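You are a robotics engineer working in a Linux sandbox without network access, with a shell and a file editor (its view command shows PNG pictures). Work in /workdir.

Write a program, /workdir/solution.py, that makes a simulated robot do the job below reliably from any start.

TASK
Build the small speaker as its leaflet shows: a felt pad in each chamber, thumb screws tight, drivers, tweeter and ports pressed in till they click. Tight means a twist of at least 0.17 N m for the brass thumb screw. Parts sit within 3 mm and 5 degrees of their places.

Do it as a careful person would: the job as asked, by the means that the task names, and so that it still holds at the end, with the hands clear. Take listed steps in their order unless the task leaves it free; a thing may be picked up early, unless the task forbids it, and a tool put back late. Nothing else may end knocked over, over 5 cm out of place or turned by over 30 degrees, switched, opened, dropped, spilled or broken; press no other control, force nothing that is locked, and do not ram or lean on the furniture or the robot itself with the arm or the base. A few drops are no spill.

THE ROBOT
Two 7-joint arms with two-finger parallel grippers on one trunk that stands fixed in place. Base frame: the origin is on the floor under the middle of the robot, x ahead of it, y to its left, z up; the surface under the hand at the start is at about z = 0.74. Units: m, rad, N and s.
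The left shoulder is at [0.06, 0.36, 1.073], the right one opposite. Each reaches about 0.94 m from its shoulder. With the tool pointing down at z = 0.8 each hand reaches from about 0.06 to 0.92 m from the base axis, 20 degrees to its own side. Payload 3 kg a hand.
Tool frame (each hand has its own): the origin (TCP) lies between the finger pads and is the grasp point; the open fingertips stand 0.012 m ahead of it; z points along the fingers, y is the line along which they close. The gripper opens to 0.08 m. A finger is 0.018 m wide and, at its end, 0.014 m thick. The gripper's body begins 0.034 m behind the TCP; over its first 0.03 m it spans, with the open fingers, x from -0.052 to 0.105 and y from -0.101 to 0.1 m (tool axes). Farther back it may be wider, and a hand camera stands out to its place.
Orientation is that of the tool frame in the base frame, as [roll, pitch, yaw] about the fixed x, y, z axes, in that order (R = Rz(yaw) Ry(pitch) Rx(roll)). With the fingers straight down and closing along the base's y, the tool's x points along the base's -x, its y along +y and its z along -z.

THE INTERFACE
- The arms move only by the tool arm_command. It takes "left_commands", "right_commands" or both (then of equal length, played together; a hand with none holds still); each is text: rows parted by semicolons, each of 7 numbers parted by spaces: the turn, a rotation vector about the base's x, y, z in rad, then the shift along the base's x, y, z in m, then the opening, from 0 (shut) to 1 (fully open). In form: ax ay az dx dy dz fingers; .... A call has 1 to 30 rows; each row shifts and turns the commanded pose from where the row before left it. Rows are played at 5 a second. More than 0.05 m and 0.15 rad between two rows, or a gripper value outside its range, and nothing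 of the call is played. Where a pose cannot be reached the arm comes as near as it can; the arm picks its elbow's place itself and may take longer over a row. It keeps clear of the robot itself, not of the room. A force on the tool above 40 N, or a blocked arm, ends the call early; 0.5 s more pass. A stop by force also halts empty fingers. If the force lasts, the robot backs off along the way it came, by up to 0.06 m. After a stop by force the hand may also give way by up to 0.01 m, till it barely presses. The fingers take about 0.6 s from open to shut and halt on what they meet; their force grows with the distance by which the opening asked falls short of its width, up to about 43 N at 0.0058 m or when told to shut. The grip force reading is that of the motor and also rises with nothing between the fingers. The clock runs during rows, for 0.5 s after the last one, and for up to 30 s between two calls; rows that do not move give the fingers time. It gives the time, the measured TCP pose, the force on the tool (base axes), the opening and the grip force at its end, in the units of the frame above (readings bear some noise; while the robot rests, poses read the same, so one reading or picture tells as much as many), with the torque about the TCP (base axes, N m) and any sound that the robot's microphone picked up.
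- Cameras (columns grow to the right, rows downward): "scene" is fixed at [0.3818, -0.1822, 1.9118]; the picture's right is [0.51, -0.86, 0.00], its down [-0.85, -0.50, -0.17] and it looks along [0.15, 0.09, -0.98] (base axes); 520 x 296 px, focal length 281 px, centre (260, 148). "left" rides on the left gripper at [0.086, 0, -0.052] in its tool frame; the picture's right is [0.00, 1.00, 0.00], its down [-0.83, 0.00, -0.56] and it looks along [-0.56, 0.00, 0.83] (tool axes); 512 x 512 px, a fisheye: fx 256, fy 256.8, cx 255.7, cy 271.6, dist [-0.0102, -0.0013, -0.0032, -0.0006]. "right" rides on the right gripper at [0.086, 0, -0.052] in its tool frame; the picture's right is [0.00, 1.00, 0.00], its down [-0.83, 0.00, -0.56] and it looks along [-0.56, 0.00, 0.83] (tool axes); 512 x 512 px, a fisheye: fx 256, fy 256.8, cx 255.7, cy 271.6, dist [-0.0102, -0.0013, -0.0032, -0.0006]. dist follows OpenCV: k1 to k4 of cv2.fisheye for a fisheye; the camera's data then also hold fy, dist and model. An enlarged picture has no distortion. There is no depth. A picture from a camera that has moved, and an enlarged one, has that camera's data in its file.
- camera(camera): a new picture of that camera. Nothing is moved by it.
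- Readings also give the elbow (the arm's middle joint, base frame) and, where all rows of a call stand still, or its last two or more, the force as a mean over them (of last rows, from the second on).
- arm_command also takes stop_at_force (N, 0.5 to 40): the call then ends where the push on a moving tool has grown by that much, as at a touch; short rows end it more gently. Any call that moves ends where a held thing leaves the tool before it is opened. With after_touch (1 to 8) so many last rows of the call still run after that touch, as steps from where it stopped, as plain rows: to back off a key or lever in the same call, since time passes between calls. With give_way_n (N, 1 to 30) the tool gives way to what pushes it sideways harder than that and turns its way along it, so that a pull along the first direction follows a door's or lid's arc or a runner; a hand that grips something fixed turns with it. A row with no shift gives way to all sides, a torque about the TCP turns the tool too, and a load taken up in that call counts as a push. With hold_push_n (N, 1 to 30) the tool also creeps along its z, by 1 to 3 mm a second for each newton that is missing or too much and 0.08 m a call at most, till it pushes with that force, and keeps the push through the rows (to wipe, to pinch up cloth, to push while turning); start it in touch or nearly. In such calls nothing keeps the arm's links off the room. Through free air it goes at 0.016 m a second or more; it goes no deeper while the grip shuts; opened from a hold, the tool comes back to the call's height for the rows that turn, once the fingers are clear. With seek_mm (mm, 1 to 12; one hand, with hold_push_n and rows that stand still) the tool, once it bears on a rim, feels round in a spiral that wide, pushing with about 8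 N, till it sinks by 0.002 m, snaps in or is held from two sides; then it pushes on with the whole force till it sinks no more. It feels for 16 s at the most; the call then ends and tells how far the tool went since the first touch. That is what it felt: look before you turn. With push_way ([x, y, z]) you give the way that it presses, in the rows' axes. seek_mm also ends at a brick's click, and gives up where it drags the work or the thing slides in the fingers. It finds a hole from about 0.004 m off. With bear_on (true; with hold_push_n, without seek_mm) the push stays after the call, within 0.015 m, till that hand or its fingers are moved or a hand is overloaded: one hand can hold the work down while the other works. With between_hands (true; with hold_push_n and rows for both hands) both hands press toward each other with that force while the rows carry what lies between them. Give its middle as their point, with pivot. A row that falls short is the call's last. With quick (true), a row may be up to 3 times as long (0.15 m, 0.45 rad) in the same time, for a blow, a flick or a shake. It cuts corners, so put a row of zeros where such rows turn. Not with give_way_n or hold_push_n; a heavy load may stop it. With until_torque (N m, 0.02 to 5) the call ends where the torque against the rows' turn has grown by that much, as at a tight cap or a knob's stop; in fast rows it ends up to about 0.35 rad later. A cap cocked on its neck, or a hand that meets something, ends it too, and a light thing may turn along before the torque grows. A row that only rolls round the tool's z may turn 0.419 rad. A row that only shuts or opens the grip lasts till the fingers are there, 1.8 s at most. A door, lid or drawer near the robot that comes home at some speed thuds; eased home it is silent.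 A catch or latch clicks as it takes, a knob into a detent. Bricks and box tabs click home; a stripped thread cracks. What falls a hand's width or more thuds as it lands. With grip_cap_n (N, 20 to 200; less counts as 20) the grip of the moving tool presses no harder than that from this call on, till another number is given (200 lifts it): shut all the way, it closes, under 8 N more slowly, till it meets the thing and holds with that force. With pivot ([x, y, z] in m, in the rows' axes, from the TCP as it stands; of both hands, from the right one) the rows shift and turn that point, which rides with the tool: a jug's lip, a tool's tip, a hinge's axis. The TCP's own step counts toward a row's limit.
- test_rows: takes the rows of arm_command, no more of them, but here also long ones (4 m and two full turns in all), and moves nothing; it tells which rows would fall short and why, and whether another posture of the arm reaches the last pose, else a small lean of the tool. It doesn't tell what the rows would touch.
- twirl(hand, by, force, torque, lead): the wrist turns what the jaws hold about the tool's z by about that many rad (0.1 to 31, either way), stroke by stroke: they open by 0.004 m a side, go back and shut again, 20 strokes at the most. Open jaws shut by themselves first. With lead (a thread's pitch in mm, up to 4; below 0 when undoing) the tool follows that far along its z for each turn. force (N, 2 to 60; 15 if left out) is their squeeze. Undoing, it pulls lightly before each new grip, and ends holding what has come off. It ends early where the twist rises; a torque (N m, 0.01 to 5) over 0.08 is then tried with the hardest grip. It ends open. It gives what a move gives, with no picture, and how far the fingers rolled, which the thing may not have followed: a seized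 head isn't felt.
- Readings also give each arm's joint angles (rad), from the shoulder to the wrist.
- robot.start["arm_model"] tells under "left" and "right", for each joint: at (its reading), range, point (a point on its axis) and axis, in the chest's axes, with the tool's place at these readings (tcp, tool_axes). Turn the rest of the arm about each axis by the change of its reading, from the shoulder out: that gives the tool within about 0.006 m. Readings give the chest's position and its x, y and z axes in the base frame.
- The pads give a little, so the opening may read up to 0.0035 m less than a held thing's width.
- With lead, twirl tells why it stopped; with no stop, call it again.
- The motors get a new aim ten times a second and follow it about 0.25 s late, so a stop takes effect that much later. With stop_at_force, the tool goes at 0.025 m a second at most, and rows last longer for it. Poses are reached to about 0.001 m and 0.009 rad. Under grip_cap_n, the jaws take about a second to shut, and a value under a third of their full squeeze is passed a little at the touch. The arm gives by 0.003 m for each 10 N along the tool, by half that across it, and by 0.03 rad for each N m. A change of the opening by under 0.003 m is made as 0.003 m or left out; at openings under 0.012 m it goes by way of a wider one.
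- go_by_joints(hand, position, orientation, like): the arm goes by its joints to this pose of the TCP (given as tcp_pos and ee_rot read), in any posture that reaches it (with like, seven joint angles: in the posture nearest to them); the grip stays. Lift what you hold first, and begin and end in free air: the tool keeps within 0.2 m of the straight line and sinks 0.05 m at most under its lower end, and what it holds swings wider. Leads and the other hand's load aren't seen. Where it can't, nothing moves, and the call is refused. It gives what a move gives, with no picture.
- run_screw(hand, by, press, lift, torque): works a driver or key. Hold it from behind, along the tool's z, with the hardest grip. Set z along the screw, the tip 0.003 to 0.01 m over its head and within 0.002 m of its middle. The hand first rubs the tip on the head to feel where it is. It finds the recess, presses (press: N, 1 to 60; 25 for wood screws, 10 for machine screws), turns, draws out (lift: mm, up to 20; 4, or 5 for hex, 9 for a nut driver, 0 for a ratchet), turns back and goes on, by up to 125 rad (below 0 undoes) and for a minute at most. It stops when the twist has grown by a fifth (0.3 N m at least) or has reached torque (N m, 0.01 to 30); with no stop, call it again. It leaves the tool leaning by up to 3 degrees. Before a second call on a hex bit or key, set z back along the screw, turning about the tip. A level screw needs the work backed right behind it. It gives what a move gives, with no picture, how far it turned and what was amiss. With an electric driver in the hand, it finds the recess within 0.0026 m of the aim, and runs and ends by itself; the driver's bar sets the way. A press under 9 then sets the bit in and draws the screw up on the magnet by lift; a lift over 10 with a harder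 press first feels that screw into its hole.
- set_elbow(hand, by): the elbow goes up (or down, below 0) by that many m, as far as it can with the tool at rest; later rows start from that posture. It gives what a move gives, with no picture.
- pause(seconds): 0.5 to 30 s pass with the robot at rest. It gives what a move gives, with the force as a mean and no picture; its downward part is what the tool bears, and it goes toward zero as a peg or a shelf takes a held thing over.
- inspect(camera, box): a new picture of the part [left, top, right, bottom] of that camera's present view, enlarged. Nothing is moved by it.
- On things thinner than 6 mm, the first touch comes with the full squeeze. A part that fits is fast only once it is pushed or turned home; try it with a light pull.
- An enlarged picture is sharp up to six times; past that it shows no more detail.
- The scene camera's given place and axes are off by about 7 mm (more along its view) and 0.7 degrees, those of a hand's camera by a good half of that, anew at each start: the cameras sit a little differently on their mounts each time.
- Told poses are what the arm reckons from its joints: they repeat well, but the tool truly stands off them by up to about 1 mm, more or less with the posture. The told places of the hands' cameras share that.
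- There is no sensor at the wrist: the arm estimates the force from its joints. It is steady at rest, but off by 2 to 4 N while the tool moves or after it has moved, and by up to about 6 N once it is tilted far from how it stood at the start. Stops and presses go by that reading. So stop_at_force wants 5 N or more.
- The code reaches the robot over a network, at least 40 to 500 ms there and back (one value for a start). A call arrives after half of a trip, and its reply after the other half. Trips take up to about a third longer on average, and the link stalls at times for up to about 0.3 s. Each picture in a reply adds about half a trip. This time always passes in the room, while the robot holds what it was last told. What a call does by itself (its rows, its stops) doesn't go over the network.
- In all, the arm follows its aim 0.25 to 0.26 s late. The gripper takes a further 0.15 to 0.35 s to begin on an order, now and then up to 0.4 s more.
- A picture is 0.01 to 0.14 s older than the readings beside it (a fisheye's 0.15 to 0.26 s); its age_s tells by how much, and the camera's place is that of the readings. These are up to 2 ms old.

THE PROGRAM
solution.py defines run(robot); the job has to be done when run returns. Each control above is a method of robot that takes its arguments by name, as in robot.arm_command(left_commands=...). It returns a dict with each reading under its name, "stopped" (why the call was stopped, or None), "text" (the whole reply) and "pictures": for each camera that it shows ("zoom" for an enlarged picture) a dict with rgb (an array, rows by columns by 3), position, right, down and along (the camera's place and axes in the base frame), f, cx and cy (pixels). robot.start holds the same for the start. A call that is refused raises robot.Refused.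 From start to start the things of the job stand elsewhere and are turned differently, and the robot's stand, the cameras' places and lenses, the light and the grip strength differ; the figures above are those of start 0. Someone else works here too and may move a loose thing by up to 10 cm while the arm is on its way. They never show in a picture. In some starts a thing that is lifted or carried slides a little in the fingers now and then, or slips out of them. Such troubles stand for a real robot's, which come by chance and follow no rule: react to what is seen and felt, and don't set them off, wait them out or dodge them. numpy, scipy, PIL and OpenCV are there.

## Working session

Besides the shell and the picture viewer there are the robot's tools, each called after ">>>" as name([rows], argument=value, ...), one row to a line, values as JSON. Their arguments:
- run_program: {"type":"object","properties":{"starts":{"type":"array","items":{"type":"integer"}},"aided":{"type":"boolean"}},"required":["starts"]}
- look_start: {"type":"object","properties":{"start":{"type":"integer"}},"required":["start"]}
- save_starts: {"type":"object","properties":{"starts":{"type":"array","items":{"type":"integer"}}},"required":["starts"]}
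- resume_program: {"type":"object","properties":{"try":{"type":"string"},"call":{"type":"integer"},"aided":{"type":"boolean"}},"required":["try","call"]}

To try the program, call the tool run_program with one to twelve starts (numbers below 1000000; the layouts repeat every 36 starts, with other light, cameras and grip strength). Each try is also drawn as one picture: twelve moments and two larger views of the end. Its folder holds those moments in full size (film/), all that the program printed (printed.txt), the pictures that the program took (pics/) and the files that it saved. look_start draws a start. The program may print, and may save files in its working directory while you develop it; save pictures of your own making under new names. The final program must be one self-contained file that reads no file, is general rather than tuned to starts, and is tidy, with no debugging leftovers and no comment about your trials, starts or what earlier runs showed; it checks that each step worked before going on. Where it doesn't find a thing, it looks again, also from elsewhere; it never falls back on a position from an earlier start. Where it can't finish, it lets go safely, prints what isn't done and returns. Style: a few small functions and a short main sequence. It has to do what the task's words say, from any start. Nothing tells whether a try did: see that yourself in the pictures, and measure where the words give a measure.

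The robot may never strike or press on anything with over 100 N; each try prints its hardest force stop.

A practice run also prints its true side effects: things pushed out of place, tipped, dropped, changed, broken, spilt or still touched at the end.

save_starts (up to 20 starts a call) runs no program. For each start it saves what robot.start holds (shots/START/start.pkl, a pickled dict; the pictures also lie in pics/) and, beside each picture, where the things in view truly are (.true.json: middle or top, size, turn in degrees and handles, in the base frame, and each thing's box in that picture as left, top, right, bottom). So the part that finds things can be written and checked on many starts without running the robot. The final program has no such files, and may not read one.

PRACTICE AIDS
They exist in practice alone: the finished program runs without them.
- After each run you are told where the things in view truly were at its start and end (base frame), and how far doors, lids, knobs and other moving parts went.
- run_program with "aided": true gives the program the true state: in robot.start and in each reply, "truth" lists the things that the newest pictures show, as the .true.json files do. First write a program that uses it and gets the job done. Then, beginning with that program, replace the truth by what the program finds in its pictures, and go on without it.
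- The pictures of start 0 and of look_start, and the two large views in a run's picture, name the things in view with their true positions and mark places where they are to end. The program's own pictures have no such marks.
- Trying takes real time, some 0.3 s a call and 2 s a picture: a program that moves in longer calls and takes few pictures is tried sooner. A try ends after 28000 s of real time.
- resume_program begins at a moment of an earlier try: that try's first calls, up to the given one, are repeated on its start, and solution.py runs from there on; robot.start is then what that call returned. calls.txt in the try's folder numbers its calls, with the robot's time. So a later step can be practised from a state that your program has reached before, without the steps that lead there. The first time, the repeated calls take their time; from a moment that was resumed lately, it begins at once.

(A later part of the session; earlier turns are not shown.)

```bash
cd /workdir && cat src/h_look.py src/j_steps.py
```

```text
# ---------------------------------------------------------------- finding things

def look_from(bench, eye, yaw=PI, arms=None):
    """A view from as near the given place as a hand camera gets."""
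    steps = (0, 0.04, -0.04, 0.08, -0.08, 0.12, -0.12, 0.17, -0.17, 0.22, -0.22, 0.28, -0.28, -0.35)
    poses = [tool(eye + (x, y, z - 0.052), yaw) @ frame(-X * 0.086) for x, y, z in product(steps, steps, (0, 0.05))]
    costs = [30 * dist(at(T, (0.086, 0, -0.052)), eye) for T in poses]
    arm, _, T = cheapest([(arm, options(bench, arm, poses, [arm.shape()] * len(poses), costs, margin=0.03))
                          for arm in arms or bench.arms], 'a place to look from')
    travel(bench, arm, T)
    return arm, arm.look()


def look_round(bench, spot):
    """Three views of the spot from different sides."""
    eye = np.r_[spot[:2], max(spot[2] + 0.2, 0.99)]
    arm, first = look_from(bench, eye - (0.1, 0, 0))
    return [first] + [look_from(bench, eye + (0.01, y, 0), arms=[arm])[1] for y in (0.07, -0.07)]


def survey(bench):
    """Views of the whole table; each survey takes them from other places."""
    shift = np.random.default_rng(len(bench.views)).uniform(-0.04, 0.04, 3) * bool(bench.views)
    views = []
    for arm, (a, b) in zip(bench.arms, ((0.36, 0.1), (-0.36, -0.1))):
        for x, y in ((0.34, a), (0.64, a), (0.64, b), (0.34, b)):
            views.append(look_from(bench, shift + (x, y, 1.1), arms=[arm])[1])
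        points = grid(level(0.55, 0, TABLE), (0.2, 0.42), 0.01)
        arm.camera.wood = np.median(np.vstack([v.sample(v.tint, points)[v.sample(v.clear, points) > 0.99] for v in views[-4:]]), 0)
    bench.views = bench.views[-8:] + views
    return views


def calibrate(bench, arm):
    """Finds the cabinet and, from three sides of it, how the camera sits on its mount."""
    middle, outward = bench.cabinet[:3, 3], heading(bench.cabinet[:3, 3] - arm.chain.points[0])
    views = [look_from(bench, at(tool(middle + UP * 0.13, outward + yaw), (0.07, 0, -0.052)), outward + yaw, [arm])[1]
             for yaw in (3.6, 1.8, 0.1)]
    guess = next(CABINET.guesses(views, level(*middle[:2], TABLE), 0.14), bench.cabinet)
    fits = [CABINET.fit_near([view], guess, FLAT + np.eye(6)[2]) for view in views]
    rough = np.linalg.lstsq(np.vstack([np.c_[X, Y, -view.T[:3, :3]] for view in views]),
                            np.concatenate([T[:3, 3] - UP * RIM for T, _ in fits]), rcond=None)[0]
    yaw, shift = heading(max(fits, key=lambda fit: fit[1])[0][:3, 0]), arm.camera.mount[:3] + rough[2:]

    def place(x):
        arm.camera.mount = x[3:] + [*shift, 0, 0, 0]
        for view in views:
            view.settle()
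        return level(*rough[:2] + x[:2], RIM, yaw + x[2])

    x, share = fit_edges(views, CABINET.edges, place, [0.02, 0.02, 0.05, 0.004, 0.004, 0.008, 0.004, 0.004, 0.004], 0.005)
    bench.cabinet = place(x)
    if share < 0.85:
        raise Mishap('the cabinet was not made out')


def align_arms(bench):
    """Calibrates both cameras, and makes the left arm's readings agree with the right's on where the cabinet is."""
    left, right = bench.arms
    calibrate(bench, right)
    first = bench.cabinet
    calibrate(bench, left)
    if np.linalg.norm(gap := first[:3, 3] - bench.cabinet[:3, 3]) < 0.005:  # or else someone has moved it
        bench.cabinet, left.camera.offset = first, left.camera.offset + gap
        left.play(STILL)


def best_found(kind, found, n=1):
    if len(found) < n or found[n - 1][0] < 0.45:
        raise Mishap(f'the {kind.name} was not found')
    return [T for _, T in found[:n]]


def learn_bench(bench):
    """Looks the table over and finds the big things on it."""
    bench.cabinet, bench.blocks, bench.tall, bench.leads = None, [], [], {}
    views, table, half = survey(bench), level(0.63, 0, TABLE), (0.38, 0.5)
    bench.cabinet = next(CABINET.guesses(views, table, half))
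    align_arms(bench)
    for view in views:
        view.settle()
    for y in (0, 0.7):  # this kit's leaflet and its neighbour's
        leaflet, = best_found(LEAFLET, find(LEAFLET, bench.masked(views), level(0.86, y, TABLE), (0.12, 0.25)))
        bench.tall += easel(level(*leaflet[:2, 3], TABLE, heading(leaflet[:3, 0])))
    bench.high[1] = leaflet[1, 3] - 0.17
    baffle, = best_found(BAFFLE, find(BAFFLE, bench.masked(views), shifted(table, UP * 0.022), half))
    bench.leads[BAFFLE] = [baffle]
    bench.blocks.append((shifted(baffle, -UP * 0.012), (0.048, 0.055)))
    a, b = best_found(BRACE, [(merit, T) for merit, T in find(BRACE, bench.masked(views), table, half) if T[2, 2] > 0.9], 2)
    bench.leads[BRACE] = [a, b]
    bench.blocks.append((level(*(a[:2, 3] + b[:2, 3]) / 2, TABLE + 0.027, heading(a[:3, 0])), (0.065, 0.05)))
    bench.blocks += [(T, HOLDER.high[:2]) for merit, T in find(HOLDER, bench.masked(views), table, half)[:1] if merit > HOLDER.good]
    bench.see_clutter(views)
    bench.see_edges()
    bench.foreign = widened(1.0 * (bench.clutter & (MAP[..., 1] > leaflet[1, 3] - 0.31)), 0.006) > 0


def find_speaker(bench, views, closed):
    """Finds the speaker in the views, in case it has been moved. Tells whether it was made out."""
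    kind, old = bench.front() if closed else CABINET, level(*bench.cabinet[:2, 3], RIM, heading(bench.cabinet[:3, 0]))
    views = best_views(views, old[:3, 3])
    guesses = [T @ level(0, 0, 0, PI * (T[:3, 0] @ old[:3, 0] < 0))
               for T in (old, *kind.guesses(views, level(*old[:2, 3], RIM - kind.length), 0.14))]
    T, merit = kind.fit_near(views, max((kind.fit(views, guess, FLAT) for guess in guesses), key=lambda fit: fit[1])[0])
    if merit > 0.55:
        bench.cabinet = T
    return merit > 0.55


def locate(bench, kind):
    """The pose of a loose part of this kind: where one was last seen, or else anywhere on the table."""
    for leniency in (1, 0.85, 0.7, 0.55):
        if not bench.leads.get(kind):
            views = bench.views[-8:]
            if kind in bench.leads:
                find_speaker(bench, views := survey(bench), bench.closed)
            found = bench.search(kind, views, np.array([0.6, 0, TABLE]), 0.7)
            bench.leads[kind] = [T for merit, T in found[:5] if merit > 0.5 * leniency * kind.good]
        while bench.leads[kind]:
            spot = at(bench.leads[kind].pop(0), kind.middle)
            views = look_round(bench, spot)
            if spot[2] > RIM - 0.03:
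                find_speaker(bench, views, bench.closed)
            for merit, T in bench.search(kind, views, spot, 0.13):
                middle = at(T, kind.middle)
                if merit > leniency * kind.good and all(dist(middle, at(known, kind.middle)) > 0.015 for known in bench.leads[kind]):
                    bench.single_out(kind, T, views)
                    return T
    raise Missing(f'no loose {kind.name} was found')


def sight(bench, arm, closed):
    """Finds the speaker afresh from where the hand is, and tells whether it did. A look from higher up settles a doubt."""
    kind, old = BAFFLE if closed else CABINET, level(*bench.cabinet[:2, 3], RIM, heading(bench.cabinet[:3, 0]))
    here, (T, merit) = arm.aim, kind.fit_near([arm.look().without(*bench.parts())], old)
    if merit < kind.good:
        _, view = look_from(bench, old[:3, 3] + UP * 0.24, heading(here[:3, 0]), [arm])
        if not find_speaker(bench, [view], closed) or merit < 0.3 or dist(T[:3, 3], bench.cabinet[:3, 3]) > 0.005:
            return False
        travel(bench, arm, here)
    bench.cabinet = T
    return True


# ---------------------------------------------------------------- fitting a part

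def line_up(bench, arm, seat, gap):
    """Brings the load this far over the seat and looks at both. Tells whether it can go down from there."""
    kind, planned = arm.load, arm.held
    over = lambda: shifted(bench.cabinet @ seat @ inv(planned), UP * (depth(kind, seat) + gap))
    aside = (UP * 0.07 - unit(over()[:3, 0] * [1, 1, 0]) * 0.08) * (kind is BAFFLE)  # so as to see past it
    travel(bench, arm, shifted(over(), aside))
    if not sight(bench, arm, bench.closed):
        return False
    if kind is BAFFLE:
        arm.move(over())
    return arm.check_load() and angle(planned[:3, 2], arm.held[:3, 2]) < 0.12


def lower(bench, arm, target, entry):
    """Feels the load down to the target, from the height at which it enters. Tells whether it got there."""
    kind, seated = arm.load, target @ inv(arm.held)
    rise = max(lift(bench.relief(0.003), at(seated, whole_hand(round(arm.loose, 3)))), 0)
    end = shifted(seated, UP * (rise + (0.004 if kind is FELT else -0.003)))  # the jaws must open above the braces to let felt go
    home = lambda: (arm.T @ arm.held)[2, 3] - target[2, 3] - rise < max(0.004, 0.2 * entry)
    arm.move(shifted(seated, UP * max(entry, rise)))
    arm.feel(end)
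    if not home() and kind is not FELT:
        arm.play(STILL * 4, **PUSH_DOWN)
        if not home():
            arm.play(STILL, seek_mm=4, **PUSH_DOWN)
        if not home():
            arm.feel(shifted(arm.aim, UP * (end[2, 3] - arm.p[2])))
        if home() and isinstance(kind, Round):  # it may only have given way in the fingers
            arm.check_load(ground=RIM)
    return home() and angle((arm.T @ arm.held)[:3, 2], UP) < 0.15


def insert(bench, arm, seats):
    """Sets the load into the handiest of the seats and lets go. After two misses it aims a little off."""
    kind, offs = arm.load, cycle((0, 0, 0.002, -0.002))
    for gap in np.linspace(0.019, 0.037, 7):
        _, _, seat = next(placings(bench, arm, kind, arm.held, arm.loose, seats), (0, 0, None))
        if seat is None:
            raise Mishap(f'no hand gets to a seat for the {kind.name}')
        if line_up(bench, arm, seat, gap):
            target = shifted(bench.cabinet @ seat, next(offs) * unit(arm.T[:3, 0] * [1, 1, 0]))
            if lower(bench, arm, target, depth(kind, seat) + 0.004):
                return arm.release()
    raise Mishap(f'the {kind.name} does not go into its seat')


def hover(bench, kind, seat, jaws, point):
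    """Brings a hand over the point of the seated part and checks that the part is there.

    Returns the arm and its pose with the fingertips at that point."""
    for _ in range(3):
        poses = [tool(at(bench.cabinet @ seat, point) + UP * 0.012, yaw) for yaw in compass(24)]
        costs = lambda arm: [3 * dist(at(T, X * 0.086)[:2], bench.cabinet[:2, 3]) + dist(T, arm.T) for T in poses]
        arm, i, _ = cheapest([(arm, options(bench, arm, poses, [whole_hand(jaws)] * 24, costs(arm), 0.004))
                              for arm in bench.arms], f'the seat of the {kind.name}')
        arm.jaws = 0.07
        travel(bench, arm, shifted(poses[i], UP * 0.05))
        if sight(bench, arm, bench.closed or kind is BAFFLE):
            break
    T = bench.cabinet @ seat
    free = FLAT * [0.01 if kind is BRACE else 1, 1, 1, 1, 1, 1]
    seen, merit = kind.fit([arm.zoom(kind, T).without(*bench.parts())], T, free, about=T, ground=RIM)
    if merit < (0.3 if isinstance(kind, Plate) else 0.6) or dist(seen[:3, 3], T[:3, 3]) > (0.004 if kind in (SCREW, BRACE) else 0.007):
        raise Mishap(f'the {kind.name} is not in its seat')
    arm.jaws = jaws
    goal = frame(at(T, point) + UP * 0.012, poses[i][:3, :3])
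    arm.move(shifted(goal, UP * 0.02), shifted(goal, UP * 0.02))
    return arm, goal


def press(bench, kind, seat):
    """Presses on the part's rim with the fingertips till it is home; those that click have to."""
    jaws = {DRIVER: 0.05, TWEETER: 0.028}.get(kind, 0.0)
    arm, goal = hover(bench, kind, seat, jaws, X * 0.033 * (kind is BAFFLE))
    arm.feel(shifted(goal, -UP * 0.008), force=6)
    if not -0.003 < arm.p[2] - goal[2, 3] < 0.008:
        raise Mishap(f'the {kind.name} is not in its seat')
    for force in (12, 22, 30) if isinstance(kind, Round) else (10,):
        arm.play(STILL * 5, hold_push_n=force)
        if 'snap' in arm.text:
            return
    if abs(arm.p[2] - goal[2, 3]) > 0.003:
        raise Mishap(f'the {kind.name} does not go home')


def tighten(bench, kind, seat):
    """Turns the screw in till the twist on it is well over the 0.17 N m that count as tight."""
    arm, goal = hover(bench, kind, seat, 0.034, -UP * 0.01)
    arm.feel(goal)
    for _ in range(5):
        arm.call('twirl', hand=arm.side, by=31, force=60, torque=0.22, lead=0.8)
        if 'torque asked for' in arm.text:
            return
    raise Mishap(f'the {kind.name} does not tighten')


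def check_chamber(bench, kind, seat):
    """Looks that a felt pad lies on the chamber's floor."""
    floor = shifted(bench.cabinet @ seat, -UP * kind.length)
    _, view = look_from(bench, np.r_[floor[:2, 3], 0.98])
    found = find(kind, bench.masked([view], FLOOR), floor, 0.035)
    if not any(merit > 0.35 and T[2, 2] > 0.9 and abs(at(inv(floor), at(T, kind.middle))[0]) < 0.035 for merit, T in found):
        raise Mishap(f'the {kind.name} is not in its chamber')


# ---------------------------------------------------------------- the job

LEAFLET_STEPS = [  # the part, its seats in the cabinet's frame, and what finishes and checks it there
    (BRACE, [level(x, 0, -0.015, PI / 2) for x in (0.0385, -0.0385)], press),
    (FELT, [level(x, 0, -0.071) for x in (0.085, 0, -0.085)], check_chamber),
    (BAFFLE, [frame()], press),
    (SCREW, [level(x, y, 0.019) for x, y in SCREW_SEATS], tighten),
    (DRIVER, [level(x, 0, 0.01) for x in (0.074, -0.074)], press),
    (TWEETER, [level(0, 0, 0.01)], press),
    (PORT, [level(x, 0, 0.008) for x in (0.1275, -0.1275)], press)]


def free_hands(bench):
    """Lays down what is held and takes the hands up."""
    for arm in sorted(bench.arms, key=lambda arm: arm.load is not None):
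        try:
            if arm.load:
                lay_down(bench, arm)
        except Mishap:
            if arm.load:
                arm.feel(shifted(arm.aim, UP * (TABLE - arm.p[2])), force=6)
                arm.release()
        if arm.p[2] < 1:
            arm.follow([backed(arm.aim, 0.05)])


def install(bench, kind, seats, finish):
    """Fills the seats with parts of this kind; what goes wrong is tried again."""
    seats = list(seats)
    for _ in range(len(seats) + 12):
        for arm in bench.arms:
            arm.let_go_at = None
        empty = [seat for seat in seats if not bench.failures(kind, bench.cabinet @ seat)] or seats
        try:
            insert(bench, fetch(bench, kind, empty), empty)
        except Mishap as why:
            print(f'Trying again, as {why}.')
            free_hands(bench)
        for T in [arm.let_go_at for arm in bench.arms if arm.let_go_at is not None][:1]:
            i = int(np.argmin([dist(at(bench.cabinet, seat[:3, 3])[:2], T[:2, 3]) for seat in seats]))
            if dist(at(bench.cabinet, seats[i][:3, 3])[:2], T[:2, 3]) < 0.05 and finished(bench, kind, seats[i], finish):
                bench.fitted.append((kind, seats.pop(i)))
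            else:
                bench.leads[kind].insert(0, T)
        if not seats:
            return
    raise Missing(f'a {kind.name} could not be fitted')


def finished(bench, kind, seat, finish):
    try:
        finish(bench, kind, seat)
        bench.closed |= kind is BAFFLE
        return True
    except Mishap as why:
        print(f'Trying again, as {why}.')
        free_hands(bench)
        return False


def retry(step, *arguments):
    for _ in range(3):
        try:
            return step(*arguments)
        except Mishap as why:
            failure = why
    raise Missing(failure)


def run(robot):
    bench = Bench([Arm(robot, 'left'), Arm(robot, 'right')])
    try:
        retry(learn_bench, bench)
        for kind, seats, finish in LEAFLET_STEPS:
            install(bench, kind, seats, finish)
        print('The speaker is built.')
    except (Missing, Mishap) as why:
        left = [f'{len(seats) - sum(k is kind for k, _ in bench.fitted)} x {kind.name}' for kind, seats, _ in LEAFLET_STEPS]
        print(f'Not finished, as {why}. Still to fit: {", ".join(item for item in left if item[0] != "0")}.')
        free_hands(bench)
    for arm in bench.arms:
        with suppress(Mishap):
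            park(bench, arm)
```

```bash
cd /workdir && cp -r src src_035pre && ./lq.sh 032 30 | head -70 | cut -c1-190; cat src/z_dev.py | head -130
```

```text
> survey 
< calibrate 5s right [-0.0016  0.002   0.0075 -0.0006  0.0003  0.0042] [0.5422 0.04   0.84  ] yaw 13.1 tilt 0 
!! calibrate: the cabinet was not made out
> survey 
> go_by_joints right [ 0.253  0.377  0.456  1.876 -0.206  0.93   1.454] -> [ 0.6213  0.3431  0.0538  1.8756 -0.0227  0.9236  1.2048]
  #57 go_by t194.2 R p[0.5521,0.0302,0.9705] F[2.4,-1.9,-2.6] w0.08 q7 1.204  
< calibrate 9s right [-0.002   0.0015  0.0076 -0.0026  0.0028  0.0016] [0.5423 0.04   0.84  ] yaw 13.3 tilt 0 
< calibrate 5s left [ 0.0019  0.0062 -0.0081 -0.0026 -0.0001  0.0002] [0.5415 0.0414 0.84  ] yaw 12.8 tilt 0 
< align_arms 13s [ 0.0008 -0.0014  0.    ]
> best_found leaflet [(0.44, [ 0.8859 -0.0038  0.7405] yaw 90.3 tilt 0), (0.42, [ 0.7472 -0.0678  0.74  ] yaw 89.8 tilt 0)]
!! best_found: the leaflet was not found
> survey 
> go_by_joints right [ 0.227  0.382  0.485  1.873 -0.218  0.935  1.461] -> [ 0.6213  0.3431  0.0538  1.8756 -0.0227  0.9236  1.2048]
  #95 go_by t320.3 R p[0.552,0.0299,0.9707] F[0.5,-1.9,1.8] w0.08 q7 1.201  
< calibrate 6s right [-0.0022  0.002   0.0076 -0.0011  0.0038  0.0011] [0.5424 0.0399 0.84  ] yaw 13.3 tilt 0 
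< calibrate 5s left [ 0.0018  0.0062 -0.0082 -0.0031  0.0005 -0.0003] [0.5421 0.0398 0.84  ] yaw 12.8 tilt 0 
< align_arms 10s [ 0.0011 -0.0013  0.    ]
> best_found leaflet [(0.5, [ 0.8843 -0.0029  0.7406] yaw 89.8 tilt 0), (0.39, [0.7466 0.0589 0.74  ] yaw 90.1 tilt 0)]
> best_found leaflet [(0.74, [0.836  0.7204 0.7402] yaw 89.8 tilt 0), (0.44, [0.8633 0.5095 0.7402] yaw 179.1 tilt 0)]
> best_found baffle [(1.0, [ 0.7987 -0.0102  0.7747] yaw 89.9 tilt 0), (0.29, [0.7992 0.1376 0.7746] yaw 89.7 tilt 0)]
> best_found brace [(0.78, [0.5713 0.2485 0.8251] yaw 70.0 tilt 0), (0.78, [0.6202 0.2305 0.8252] yaw 70.4 tilt 0), (0.37, [ 0.7745 -0.3017  0.8249] yaw 90.5 tilt 0)]
< learn_bench 55s low [ 0.264 -0.604] blocks [[ 0.7987 -0.0102  0.7627] yaw 89.9 tilt 0, [0.5958 0.2395 0.767 ] yaw 70.0 tilt 0, [ 0.7692 -0.3095  0.7648] yaw 90.2 tilt 0]
> fetch ===== brace (2 to go) after call 108
< search 9s brace 0.77 [0.571 0.248 0.825] t0 | 0.51 [0.616 0.217 0.745] t90 | 0.48 [0.602 0.223 0.771] t90 | 0.39 [0.566 0.239 0.771] t90 | 0.39 [0.619 0.3   0.744] t90 | 0.38 [0.587 0.18  
< locate 11s [0.5714 0.2483 0.8248] yaw 70.0 tilt 0 
< plan 1s left final True w 0.009 lean 0 cam -110
  fit pick brace merit 0.85 moved [0.3 0.  0.1] 
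  #119 a10 t432.6 L p[0.5702,0.2498,0.8184] F[-0.7,0.8,-2.0] w0.0292 q7 1.527 {saf: 8} 
  #121 a12 t437.4 L p[0.57,0.2491,0.8474] F[-1.9,0.4,-1.2] w0.0086 q7 1.515 {saf: 15} 
< in_hand 0s merit 0.77 moved [ 3.  -0.5 -0.1] turned 1
< check_load 0s True held [ 0.0032 -0.0007 -0.0065] z [-0.007  0.004 -1.   ] 
  #126 a30 t453.4 L p[0.5797,0.0467,0.8257] F[-1.1,0.6,-1.4] w0.0086 q7 -0.504 {saf: 8} 
  #127 a5 t455.0 L p[0.5797,0.047,0.8186] F[-1.3,0.7,-0.7] w0.0086 q7 -0.497 {saf: 8} [stopped in row 4 (left hand): TOUCH]
< lower 0s True part [0.5794 0.0487 0.8251] target [0.58   0.0489 0.8254]
> finished [ 0.0385  0.     -0.015 ]
  fit hover brace merit 0.53 moved [-0.8 -0.1  0.1] 
  #133 a11 t465.2 L p[0.5794,0.05,0.8376] F[-0.7,0.7,-1.0] w0.0 q7 -0.489 {saf: 6} [stopped in row 10 (left hand): TOUCH]
  #134 a10 t468.0 L p[0.5798,0.05,0.8376] F[-1.7,2.7,10.5] w0.0 q7 -0.487 {hold_push_n: 10} 
< finished 0s True
> fetch ===== brace (1 to go) after call 134
< search 8s brace 0.83 [0.619 0.231 0.825] t0 | 0.46 [0.785 0.143 0.779] t90 | 0.42 [ 0.828 -0.004  0.779] t90 | 0.42 [0.622 0.241 0.744] t90 | 0.42 [0.512 0.114 0.845] t90 | 0.41 [ 0.781 -0
< locate 10s [0.619  0.2309 0.825 ] yaw 70.2 tilt 0 
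< plan 1s left final True w 0.009 lean 0 cam -110
  fit pick brace merit 0.82 moved [-0.1  0.3  0.2] 
  #145 a10 t499.7 L p[0.6178,0.2322,0.8187] F[-1.8,-0.2,-0.6] w0.029 q7 1.478 {saf: 8} 
  #147 a11 t504.4 L p[0.6176,0.232,0.8489] F[0.5,1.6,-1.7] w0.0086 q7 1.473 {saf: 15} 
< in_hand 0s merit 0.83 moved [ 3.5 -0.9 -0. ] turned 0
< check_load 0s True held [ 0.0033 -0.0006 -0.0066] z [ 0.002  0.002 -1.   ] 
  #152 a30 t520.2 L p[0.5055,0.0287,0.8265] F[-1.0,0.7,0.4] w0.0086 q7 -0.443 {saf: 8} 
  #153 a5 t522.2 L p[0.506,0.0282,0.8187] F[-0.9,1.8,0.4] w0.0086 q7 -0.433 {saf: 8} [stopped in row 5 (left hand): TOUCH]
< lower 0s True part [0.5058 0.03   0.8253] target [0.5048 0.0314 0.8254]
> finished [-0.0385  0.     -0.015 ]
  fit hover brace merit 0.41 moved [0.5 0.1 0.1] 
  #159 a11 t532.1 L p[0.5039,0.0321,0.8376] F[-1.3,1.9,-0.9] w0.0 q7 -0.436 {saf: 6} [stopped in row 9 (left hand): TOUCH]
  #160 a10 t534.9 L p[0.5044,0.0325,0.8375] F[-4.7,4.7,10.2] w0.0 q7 -0.436 {hold_push_n: 10} 
< finished 0s True
> fetch ===== felt pad (3 to go) after call 160
< search 14s felt pad 1.18 [0.745 0.243 0.76 ] t0 | 1.18 [0.733 0.346 0.76 ] t0 | 1.13 [0.838 0.343 0.76 ] t0 | 0.34 [ 0.794 -0.083  0.802] t90 | 0.22 [0.794 0.066 0.802] t90 | 0.08 [ 0.792 
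< search 4s felt pad 1.30 [0.746 0.244 0.76 ] t0 | 1.24 [0.732 0.347 0.76 ] t0 | 1.21 [0.839 0.343 0.76 ] t0 | 0.13 [ 0.799 -0.002  0.802] t90 | 0.03 [ 0.794 -0.072  0.79 ] t43 | 0.00 [0.795
< locate 19s [0.7461 0.2437 0.76  ] yaw 0.0 tilt 0 
< plan 1s left final True w 0.054 lean 0 cam 180
  fit pick felt pad merit 0.88 moved [1.1 0.  0. ] 
  #171 a10 t578.3 L p[0.7442,0.2442,0.7559] F[-1.0,0.8,-0.5] w0.0742 q7 0.26 {saf: 8} 
  #173 a12 t583.2 L p[0.745,0.2445,0.7857] F[0.5,-0.2,0.1] w0.0364 q7 0.255 {saf: 15} 
< in_hand 0s felt merit 0.60 moved [-4.2 -0.4  0. ]
< check_load 0s True held [-0.0039  0.0001 -0.001 ] z [-0.005  0.002 -1.   ] 
  #178 a9 t593.6 L p[0.5385,0.0438,0.8413] F[-1.8,0.2,-0.8] w0.0364 q7 -0.045 {saf: 8} 
< lower 0s True part [0.5424 0.0398 0.8423] target [0.5427 0.0401 0.7691]
> finished [ 0.     0.    -0.071]
< finished 1s True


# ======== dev only
import pickle, functools, traceback
np.set_printoptions(precision=4, suppress=True, linewidth=220)
LOG = open('log.txt', 'w')
def log(*a):
    print(*a, file=LOG, flush=True)
SPY = None
TN = {'felt pad': 'felt', 'thumb screw': 'brass thumb screw', 'driver': 'cone driver', 'tweeter': 'dome tweeter', 'port': 'port tube', 'brace': 'window brace', 'baffle': 'small baffle', 'cabinet': 'speaker cabinet'}
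class Spy:
    def __init__(s, robot, n=0):
        s._r = robot; s.start = robot.start; s.Refused = robot.Refused; s.n = n; s.truth = robot.start.get('truth', []); s.all = {}; s.truths = {}
    def __getattr__(s, name):
        if name.startswith('_'): raise AttributeError(name)
        def f(**kw):
            s.n += 1
            opts = {k: v for k, v in kw.items() if not k.endswith('_commands') and k not in ('like', 'orientation', 'position', 'hand')}
            try: r = getattr(s._r, name)(**kw)
            except s.Refused as e:
                log(f'  #{s.n} {name} {opts} REFUSED {e}'); raise
            if name in ('camera', 'inspect'):
                s.truth = r.get('truth', []); s.truths[s.n] = s.truth; pickle.dump(s.truths, open('truths.pkl', 'wb'))
                for t in s.truth: s.all[t['name'], tuple(t['centre'])] = t
                log(f'  #{s.n} {name} {kw["camera"]}'); return r
            extra = [l for l in r['text'].split('\n') if not l.startswith(('left_', 'right_', 'chest', 'time_s', 'left joints', 'right joints', 'stops so far'))]
            hs = [h for h in ('left', 'right') if kw.get('hand') == h or h + '_commands' in kw]
            extra = [l.split('; the commanded')[0].replace('the force on the tool changed by as much as was asked', 'TOUCH') for l in extra]
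            rows = sum(v.count(';') + 1 for k, v in kw.items() if k.endswith('_commands'))
            st = ' '.join(f"{h[0].upper()} p{r[h+'_tcp_pos']} F{r[h+'_ft_force']} w{r[h+'_opening']} q7 {r[h+'_joint angles'][6]}" for h in hs if h + '_tcp_pos' in r)
            log(f"  #{s.n} {name[:5]}{rows or ''} t{r.get('time_s')} {st} {opts or ''} {extra or ''}".replace(', ', ',') + ' || ' + ' '.join(str(r.get(h + '_joint angles')) + ' || rot' + str(r.get(h + '_ee_rot')) + ' g' + str(r.get(h + '_gripper_force')) + ' M' + str(r.get(h + '_wrist_torque')) for h in hs))
            return r
        return f
def show(T):
    return f"{T[:3,3].round(4)} yaw {np.degrees(heading(T[:3,0])):.1f} tilt {np.degrees(angle(T[:3,2],UP)):.0f}"
def vs(kind, T):
    c = at(T, kind.middle); tt = [t for t in SPY.truth if TN.get(kind.name, '?') in t['name'] and 'rack' not in t['name']]
    if not tt: return ''
    t = min(tt, key=lambda t: dist(t['centre'], c))
    return f"[err {np.round((c - t['centre']) * 1000, 1)} true tilt {t['tilt']} yaw {t['yaw']}]"
def wrap_fn(owner, name, after=None, before=None):
    fn = owner[name] if isinstance(owner, dict) else getattr(owner, name)
    @functools.wraps(fn)
    def g(*a, **k):
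        t0 = time.process_time()
        if before: log(f'> {name}', before(*a, **k))
        try: r = fn(*a, **k)
        except (Mishap, Missing) as e:
            if not getattr(e, 'told', 0): log(f'!! {name}: {e}'); e.told = 1
            raise
        if after: log(f'< {name} {time.process_time() - t0:.0f}s', after(r, *a, **k))
        return r
    owner.__setitem__(name, g) if isinstance(owner, dict) else setattr(owner, name, g)
KINDS = {k.name: k for k in (BRACE, FELT, BAFFLE, SCREW, DRIVER, TWEETER, PORT)}
def save_state(b, tag):
    d = dict(b.__dict__); d.pop('arms'); d['views'] = []
    d['leads'] = {k.name: v for k, v in b.leads.items()}; d['fitted'] = [(k.name, s) for k, s in b.fitted]
    pickle.dump(dict(bench=d, cams=[(a.camera.mount, a.camera.wood) for a in b.arms], offset=b.arms[0].camera.offset, start=FIRST, n=SPY.n, truth=list(SPY.all.values())), open(f'state_{tag}.pkl', 'wb'))
def load_state(b, st):
    d = dict(st['bench']); d['leads'] = {KINDS[k]: v for k, v in d['leads'].items()}; d['fitted'] = [(KINDS[k], s) for k, s in d['fitted']]
    b.__dict__.update(d)
    for a, (m, w) in zip(b.arms, st['cams']): a.camera.mount, a.camera.wood = m, w
    b.arms[0].camera.offset = st.get('offset', np.zeros(3))
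G = globals()
lean = lambda T: f"lean {np.degrees(angle(T[:3,2],-UP)):.0f} cam {np.degrees(heading(T[:3,0])):.0f}"
wrap_fn(G, 'calibrate', after=lambda r, b, a, *_: f"{a.side} {a.camera.mount} {show(b.cabinet)} {vs(CABINET, b.cabinet)}")
wrap_fn(G, 'best_found', before=lambda k, f, n=1: f"{k.name} {[(round(float(m), 2), show(T)) for m, T in f[:n + 1]]}")
wrap_fn(G, 'learn_bench', after=lambda r, b: f"low {b.low} blocks {[show(T) for T, _ in b.blocks]}")
wrap_fn(Bench, 'search', after=lambda r, b, k, *a: f"{k.name} " + ' | '.join(f"{m:.2f} {T[:3,3].round(3)} t{np.degrees(angle(T[:3,2],UP)):.0f}" for m, T in r[:6]))
wrap_fn(G, 'locate', after=lambda T, b, k: f"{show(T)} {vs(k, T)}")
wrap_fn(G, 'plan', after=lambda r, b, k, T, s: "NONE" if r is None else f"{r[0].side} final {r[1].final} w {r[1].width} {lean(T @ r[1].G)}" + (f" meet {r[2][1][:3,3].round(3)} giver {lean(r[2][1] @ r[1].G)} taker {lean(r[2][1] @ r[2][0].G)}" if r[2] else ''))
wrap_fn(G, 'fetch', before=lambda b, k, s: (save_state(b, SPY.n), f"===== {k.name} ({len(s)} to go) after call {SPY.n}")[1])
wrap_fn(G, 'sight', after=lambda r, b, a, c: f"{r} {show(b.cabinet)} {vs(BAFFLE if c else CABINET, b.cabinet)}")
wrap_fn(Arm, 'check_load', after=lambda r, a, *_, **k: f"{r} held {a.held[:3,3].round(4)} z {a.held[:3,2].round(3)} {vs(a.load, a.T @ a.held)}")
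wrap_fn(G, 'slide', after=lambda r, v, o, T, a: f"merit {r[1]:.2f} moved {np.round((inv(a) @ r[0] - inv(a) @ T)[:3,3] * 1000, 1)} turned {np.degrees(angle(r[0][:3,2], T[:3,2])):.0f}")
wrap_fn(Arm, 'go_by_joints', before=lambda a, q: f'{a.side} {a.q} -> {q}')
wrap_fn(G, 'glide')
wrap_fn(G, 'find_speaker', after=lambda r, b, v, c: f'{r} {show(b.cabinet)}')
wrap_fn(G, 'align_arms', after=lambda r, b: b.arms[0].camera.offset)
wrap_fn(G, 'lower', after=lambda r, b, a, T, e: f"{r} part {(a.T @ a.held)[:3,3].round(4)} target {T[:3,3].round(4)}")
wrap_fn(Plate, 'in_hand', after=lambda r, k, v, T, a, g: f"merit {r[1]:.2f} moved {np.round((inv(a) @ r[0] - inv(a) @ T)[:3,3] * 1000, 1)} turned {np.degrees(angle(r[0][:3,2], T[:3,2])):.0f}")
wrap_fn(Soft, 'in_hand', after=lambda r, k, v, T, a, g: f"felt merit {r[1]:.2f} moved {np.round((inv(a) @ r[0] - inv(a) @ T)[:3,3] * 1000, 1)}")
wrap_fn(Arm, 'grasp', after=lambda r, a, k, T, g: f"held {a.held[:3,3].round(4)} z {a.held[:3,2].round(3)}")
for n in ('insert', 'hand_over', 'lay_down', 'free_hands', 'survey', 'drag', 'make_room'): wrap_fn(G, n, before=lambda *a: '')
wrap_fn(G, 'finished', before=lambda b, k, s, f: s[:3, 3], after=lambda r, *a: r)
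for cls in (Round, Plate):
    def logged(fit):
        def g(self, views, T, free, *a, **k):
            r = fit(self, views, T, free, *a, **k)
            who = traceback.extract_stack(limit=2)[0].name
            if who in ('pick', 'sight', 'hover'): log(f"  fit {who} {self.name} merit {r[1]:.2f} moved {np.round((r[0][:3,3] - T[:3,3]) * 1000, 1)} turned {np.degrees(rotvec(r[0][:3,:3] @ T[:3,:3].T)).round(1)} {vs(self, r[0])}")
            return r
        return g
    cls.fit = logged(cls.fit)
class Abort(Exception): pass
LIMIT = [7]
def count(fn):
    def g(*a):
        LIMIT[0] -= 1
        if LIMIT[0] < 0: save_state(a[0], SPY.n); raise Abort()
        return fn(*a)
    return g
free_hands = count(free_hands)
def progress(fn):
    def g(*a):
        r = fn(*a)
        if r: LIMIT[0] = 6
        return r
    return g
finished = progress(finished)
real_run = run
def run(robot):
    global SPY, FIRST
    SPY = Spy(robot); FIRST = robot.start
    try: dev_run(SPY)
    except Abort: print('ABORT')
    except Exception:
        log(traceback.format_exc()); print(traceback.format_exc()[-120:])
dev_run = real_run
```

```bash
cd /workdir && for d in runs/0{2[5-9],3[0-2]}_start*; do [ -f $d/log.txt ] && echo "$(basename $d) $(grep -E '^> best_found leaflet' $d/log.txt | sed -E 's/.*leaflet \[\(([0-9.]+), .\[ *([-0-9.]+) +([-0-9.]+)[^)]*\)(, \(([0-9.]+))?.*/\1\/\5@\2,\3/' | tr '\n' ' ') $(grep -c 'not made out' $d/log.txt)"; done 2>/dev/null | awk 'NF>2'
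```

```text
025_start36 0.62/0.35@0.8888,-0.008 0.73/0.39@0.8338,0.7264  0
025_start37 0.63/0.43@0.9405,0.0367 0.76/0.37@0.88,0.7777  0
025_start38 0.73/@0.8302,0.0282 0.76/0.31@0.7848,0.7705  0
025_start41 0.8/0.44@0.8332,0.0261 0.82/0.33@0.7849,0.7704  0
025_start43 0.8/0.41@0.8356,0.0398 0.72/0.33@0.7819,0.7691  0
025_start46 0.74/0.39@0.8398,-0.0597 0.74/0.33@0.7824,0.6724  0
025_start47 0.73/0.33@0.8387,0.0401 0.82/0.33@0.7827,0.77  0
025_start48 0.53/0.25@0.8354,0.039 0.68/0.33@0.7772,0.762 0.48/0.25@0.8379,0.0374 0.7/0.33@0.7794,0.7613  0
025_start49 0.77/0.42@0.8364,-0.0095 0.72/0.33@0.78,0.7216  0
025_start51 0.77/0.34@0.8373,0.0387 0.75/0.32@0.7805,0.7738  0
025_start52 0.71/0.3@0.8362,-0.0089 0.71/0.33@0.7786,0.7252  0
025_start53 0.81/0.37@0.8247,0.0619 0.77/0.34@0.7815,0.77  0
029_start18 0.82/0.47@0.8324,0.005 0.73/0.38@0.7833,0.723  0
029_start19 0.83/0.34@0.8363,0.0408 0.76/0.32@0.7819,0.7706  0
029_start20 0.77/0.36@0.831,0.0365 0.81/0.41@0.783,0.7709  1
029_start21 0.73/0.43@0.8851,-0.0092 0.73/0.34@0.8318,0.7249  0
029_start22 0.69/0.45@0.8862,-0.0099 0.67/0.39@0.8332,0.7194  0
029_start23 0.77/0.36@0.8366,0.04 0.77/0.33@0.7851,0.7701  0
029_start24 0.74/0.38@0.8328,-0.0584 0.74/0.25@0.7852,0.7158  0
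029_start25 0.77/0.44@0.8369,0.0394 0.69/0.32@0.7842,0.7728  0
029_start26 0.81/0.38@0.83,-0.0033 0.76/0.32@0.7827,0.7195  0
029_start27 0.79/0.39@0.8352,-0.0011 0.71/0.31@0.7809,0.7264  0
029_start28 0.78/0.37@0.8356,-0.0104 0.74/0.32@0.7822,0.7208  0
029_start29 0.86/@0.8357,0.0501 0.91/0.33@0.7849,0.7685  0
032_start30 0.44/0.42@0.8859,-0.0038 0.5/0.39@0.8843,-0.0029 0.74/0.44@0.836,0.7204  1
032_start31 0.83/0.36@0.8747,-0.0033 0.79/0.38@0.8329,0.7207  0
032_start32 0.82/0.44@0.8363,0.0389 0.77/0.31@0.7823,0.7709  0
032_start33 0.86/0.42@0.8361,0.0399 0.69/0.32@0.7812,0.7705  0
032_start34 0.85/@0.8372,0.0411 0.78/0.33@0.7813,0.7714  0
032_start35 0.76/0.4@0.8387,0.0351 0.72/0.33@0.7807,0.7716  0
032_start39 0.81/@0.8367,0.0392 0.71/0.33@0.7801,0.773  0
032_start40 0.79/0.3@0.837,0.0403 0.76/0.33@0.7818,0.7705  0
032_start42 0.84/0.43@0.8375,0.0389 0.73/0.33@0.7808,0.7689  0
032_start44 0.79/0.37@0.8368,0.0397 0.72/0.33@0.783,0.7719  0
032_start55 0.81/@0.8372,0.0394 0.74/0.32@0.7809,0.7702  0
032_start56 0.85/@0.8293,0.0373 0.81/0.39@0.7821,0.7704  0
```

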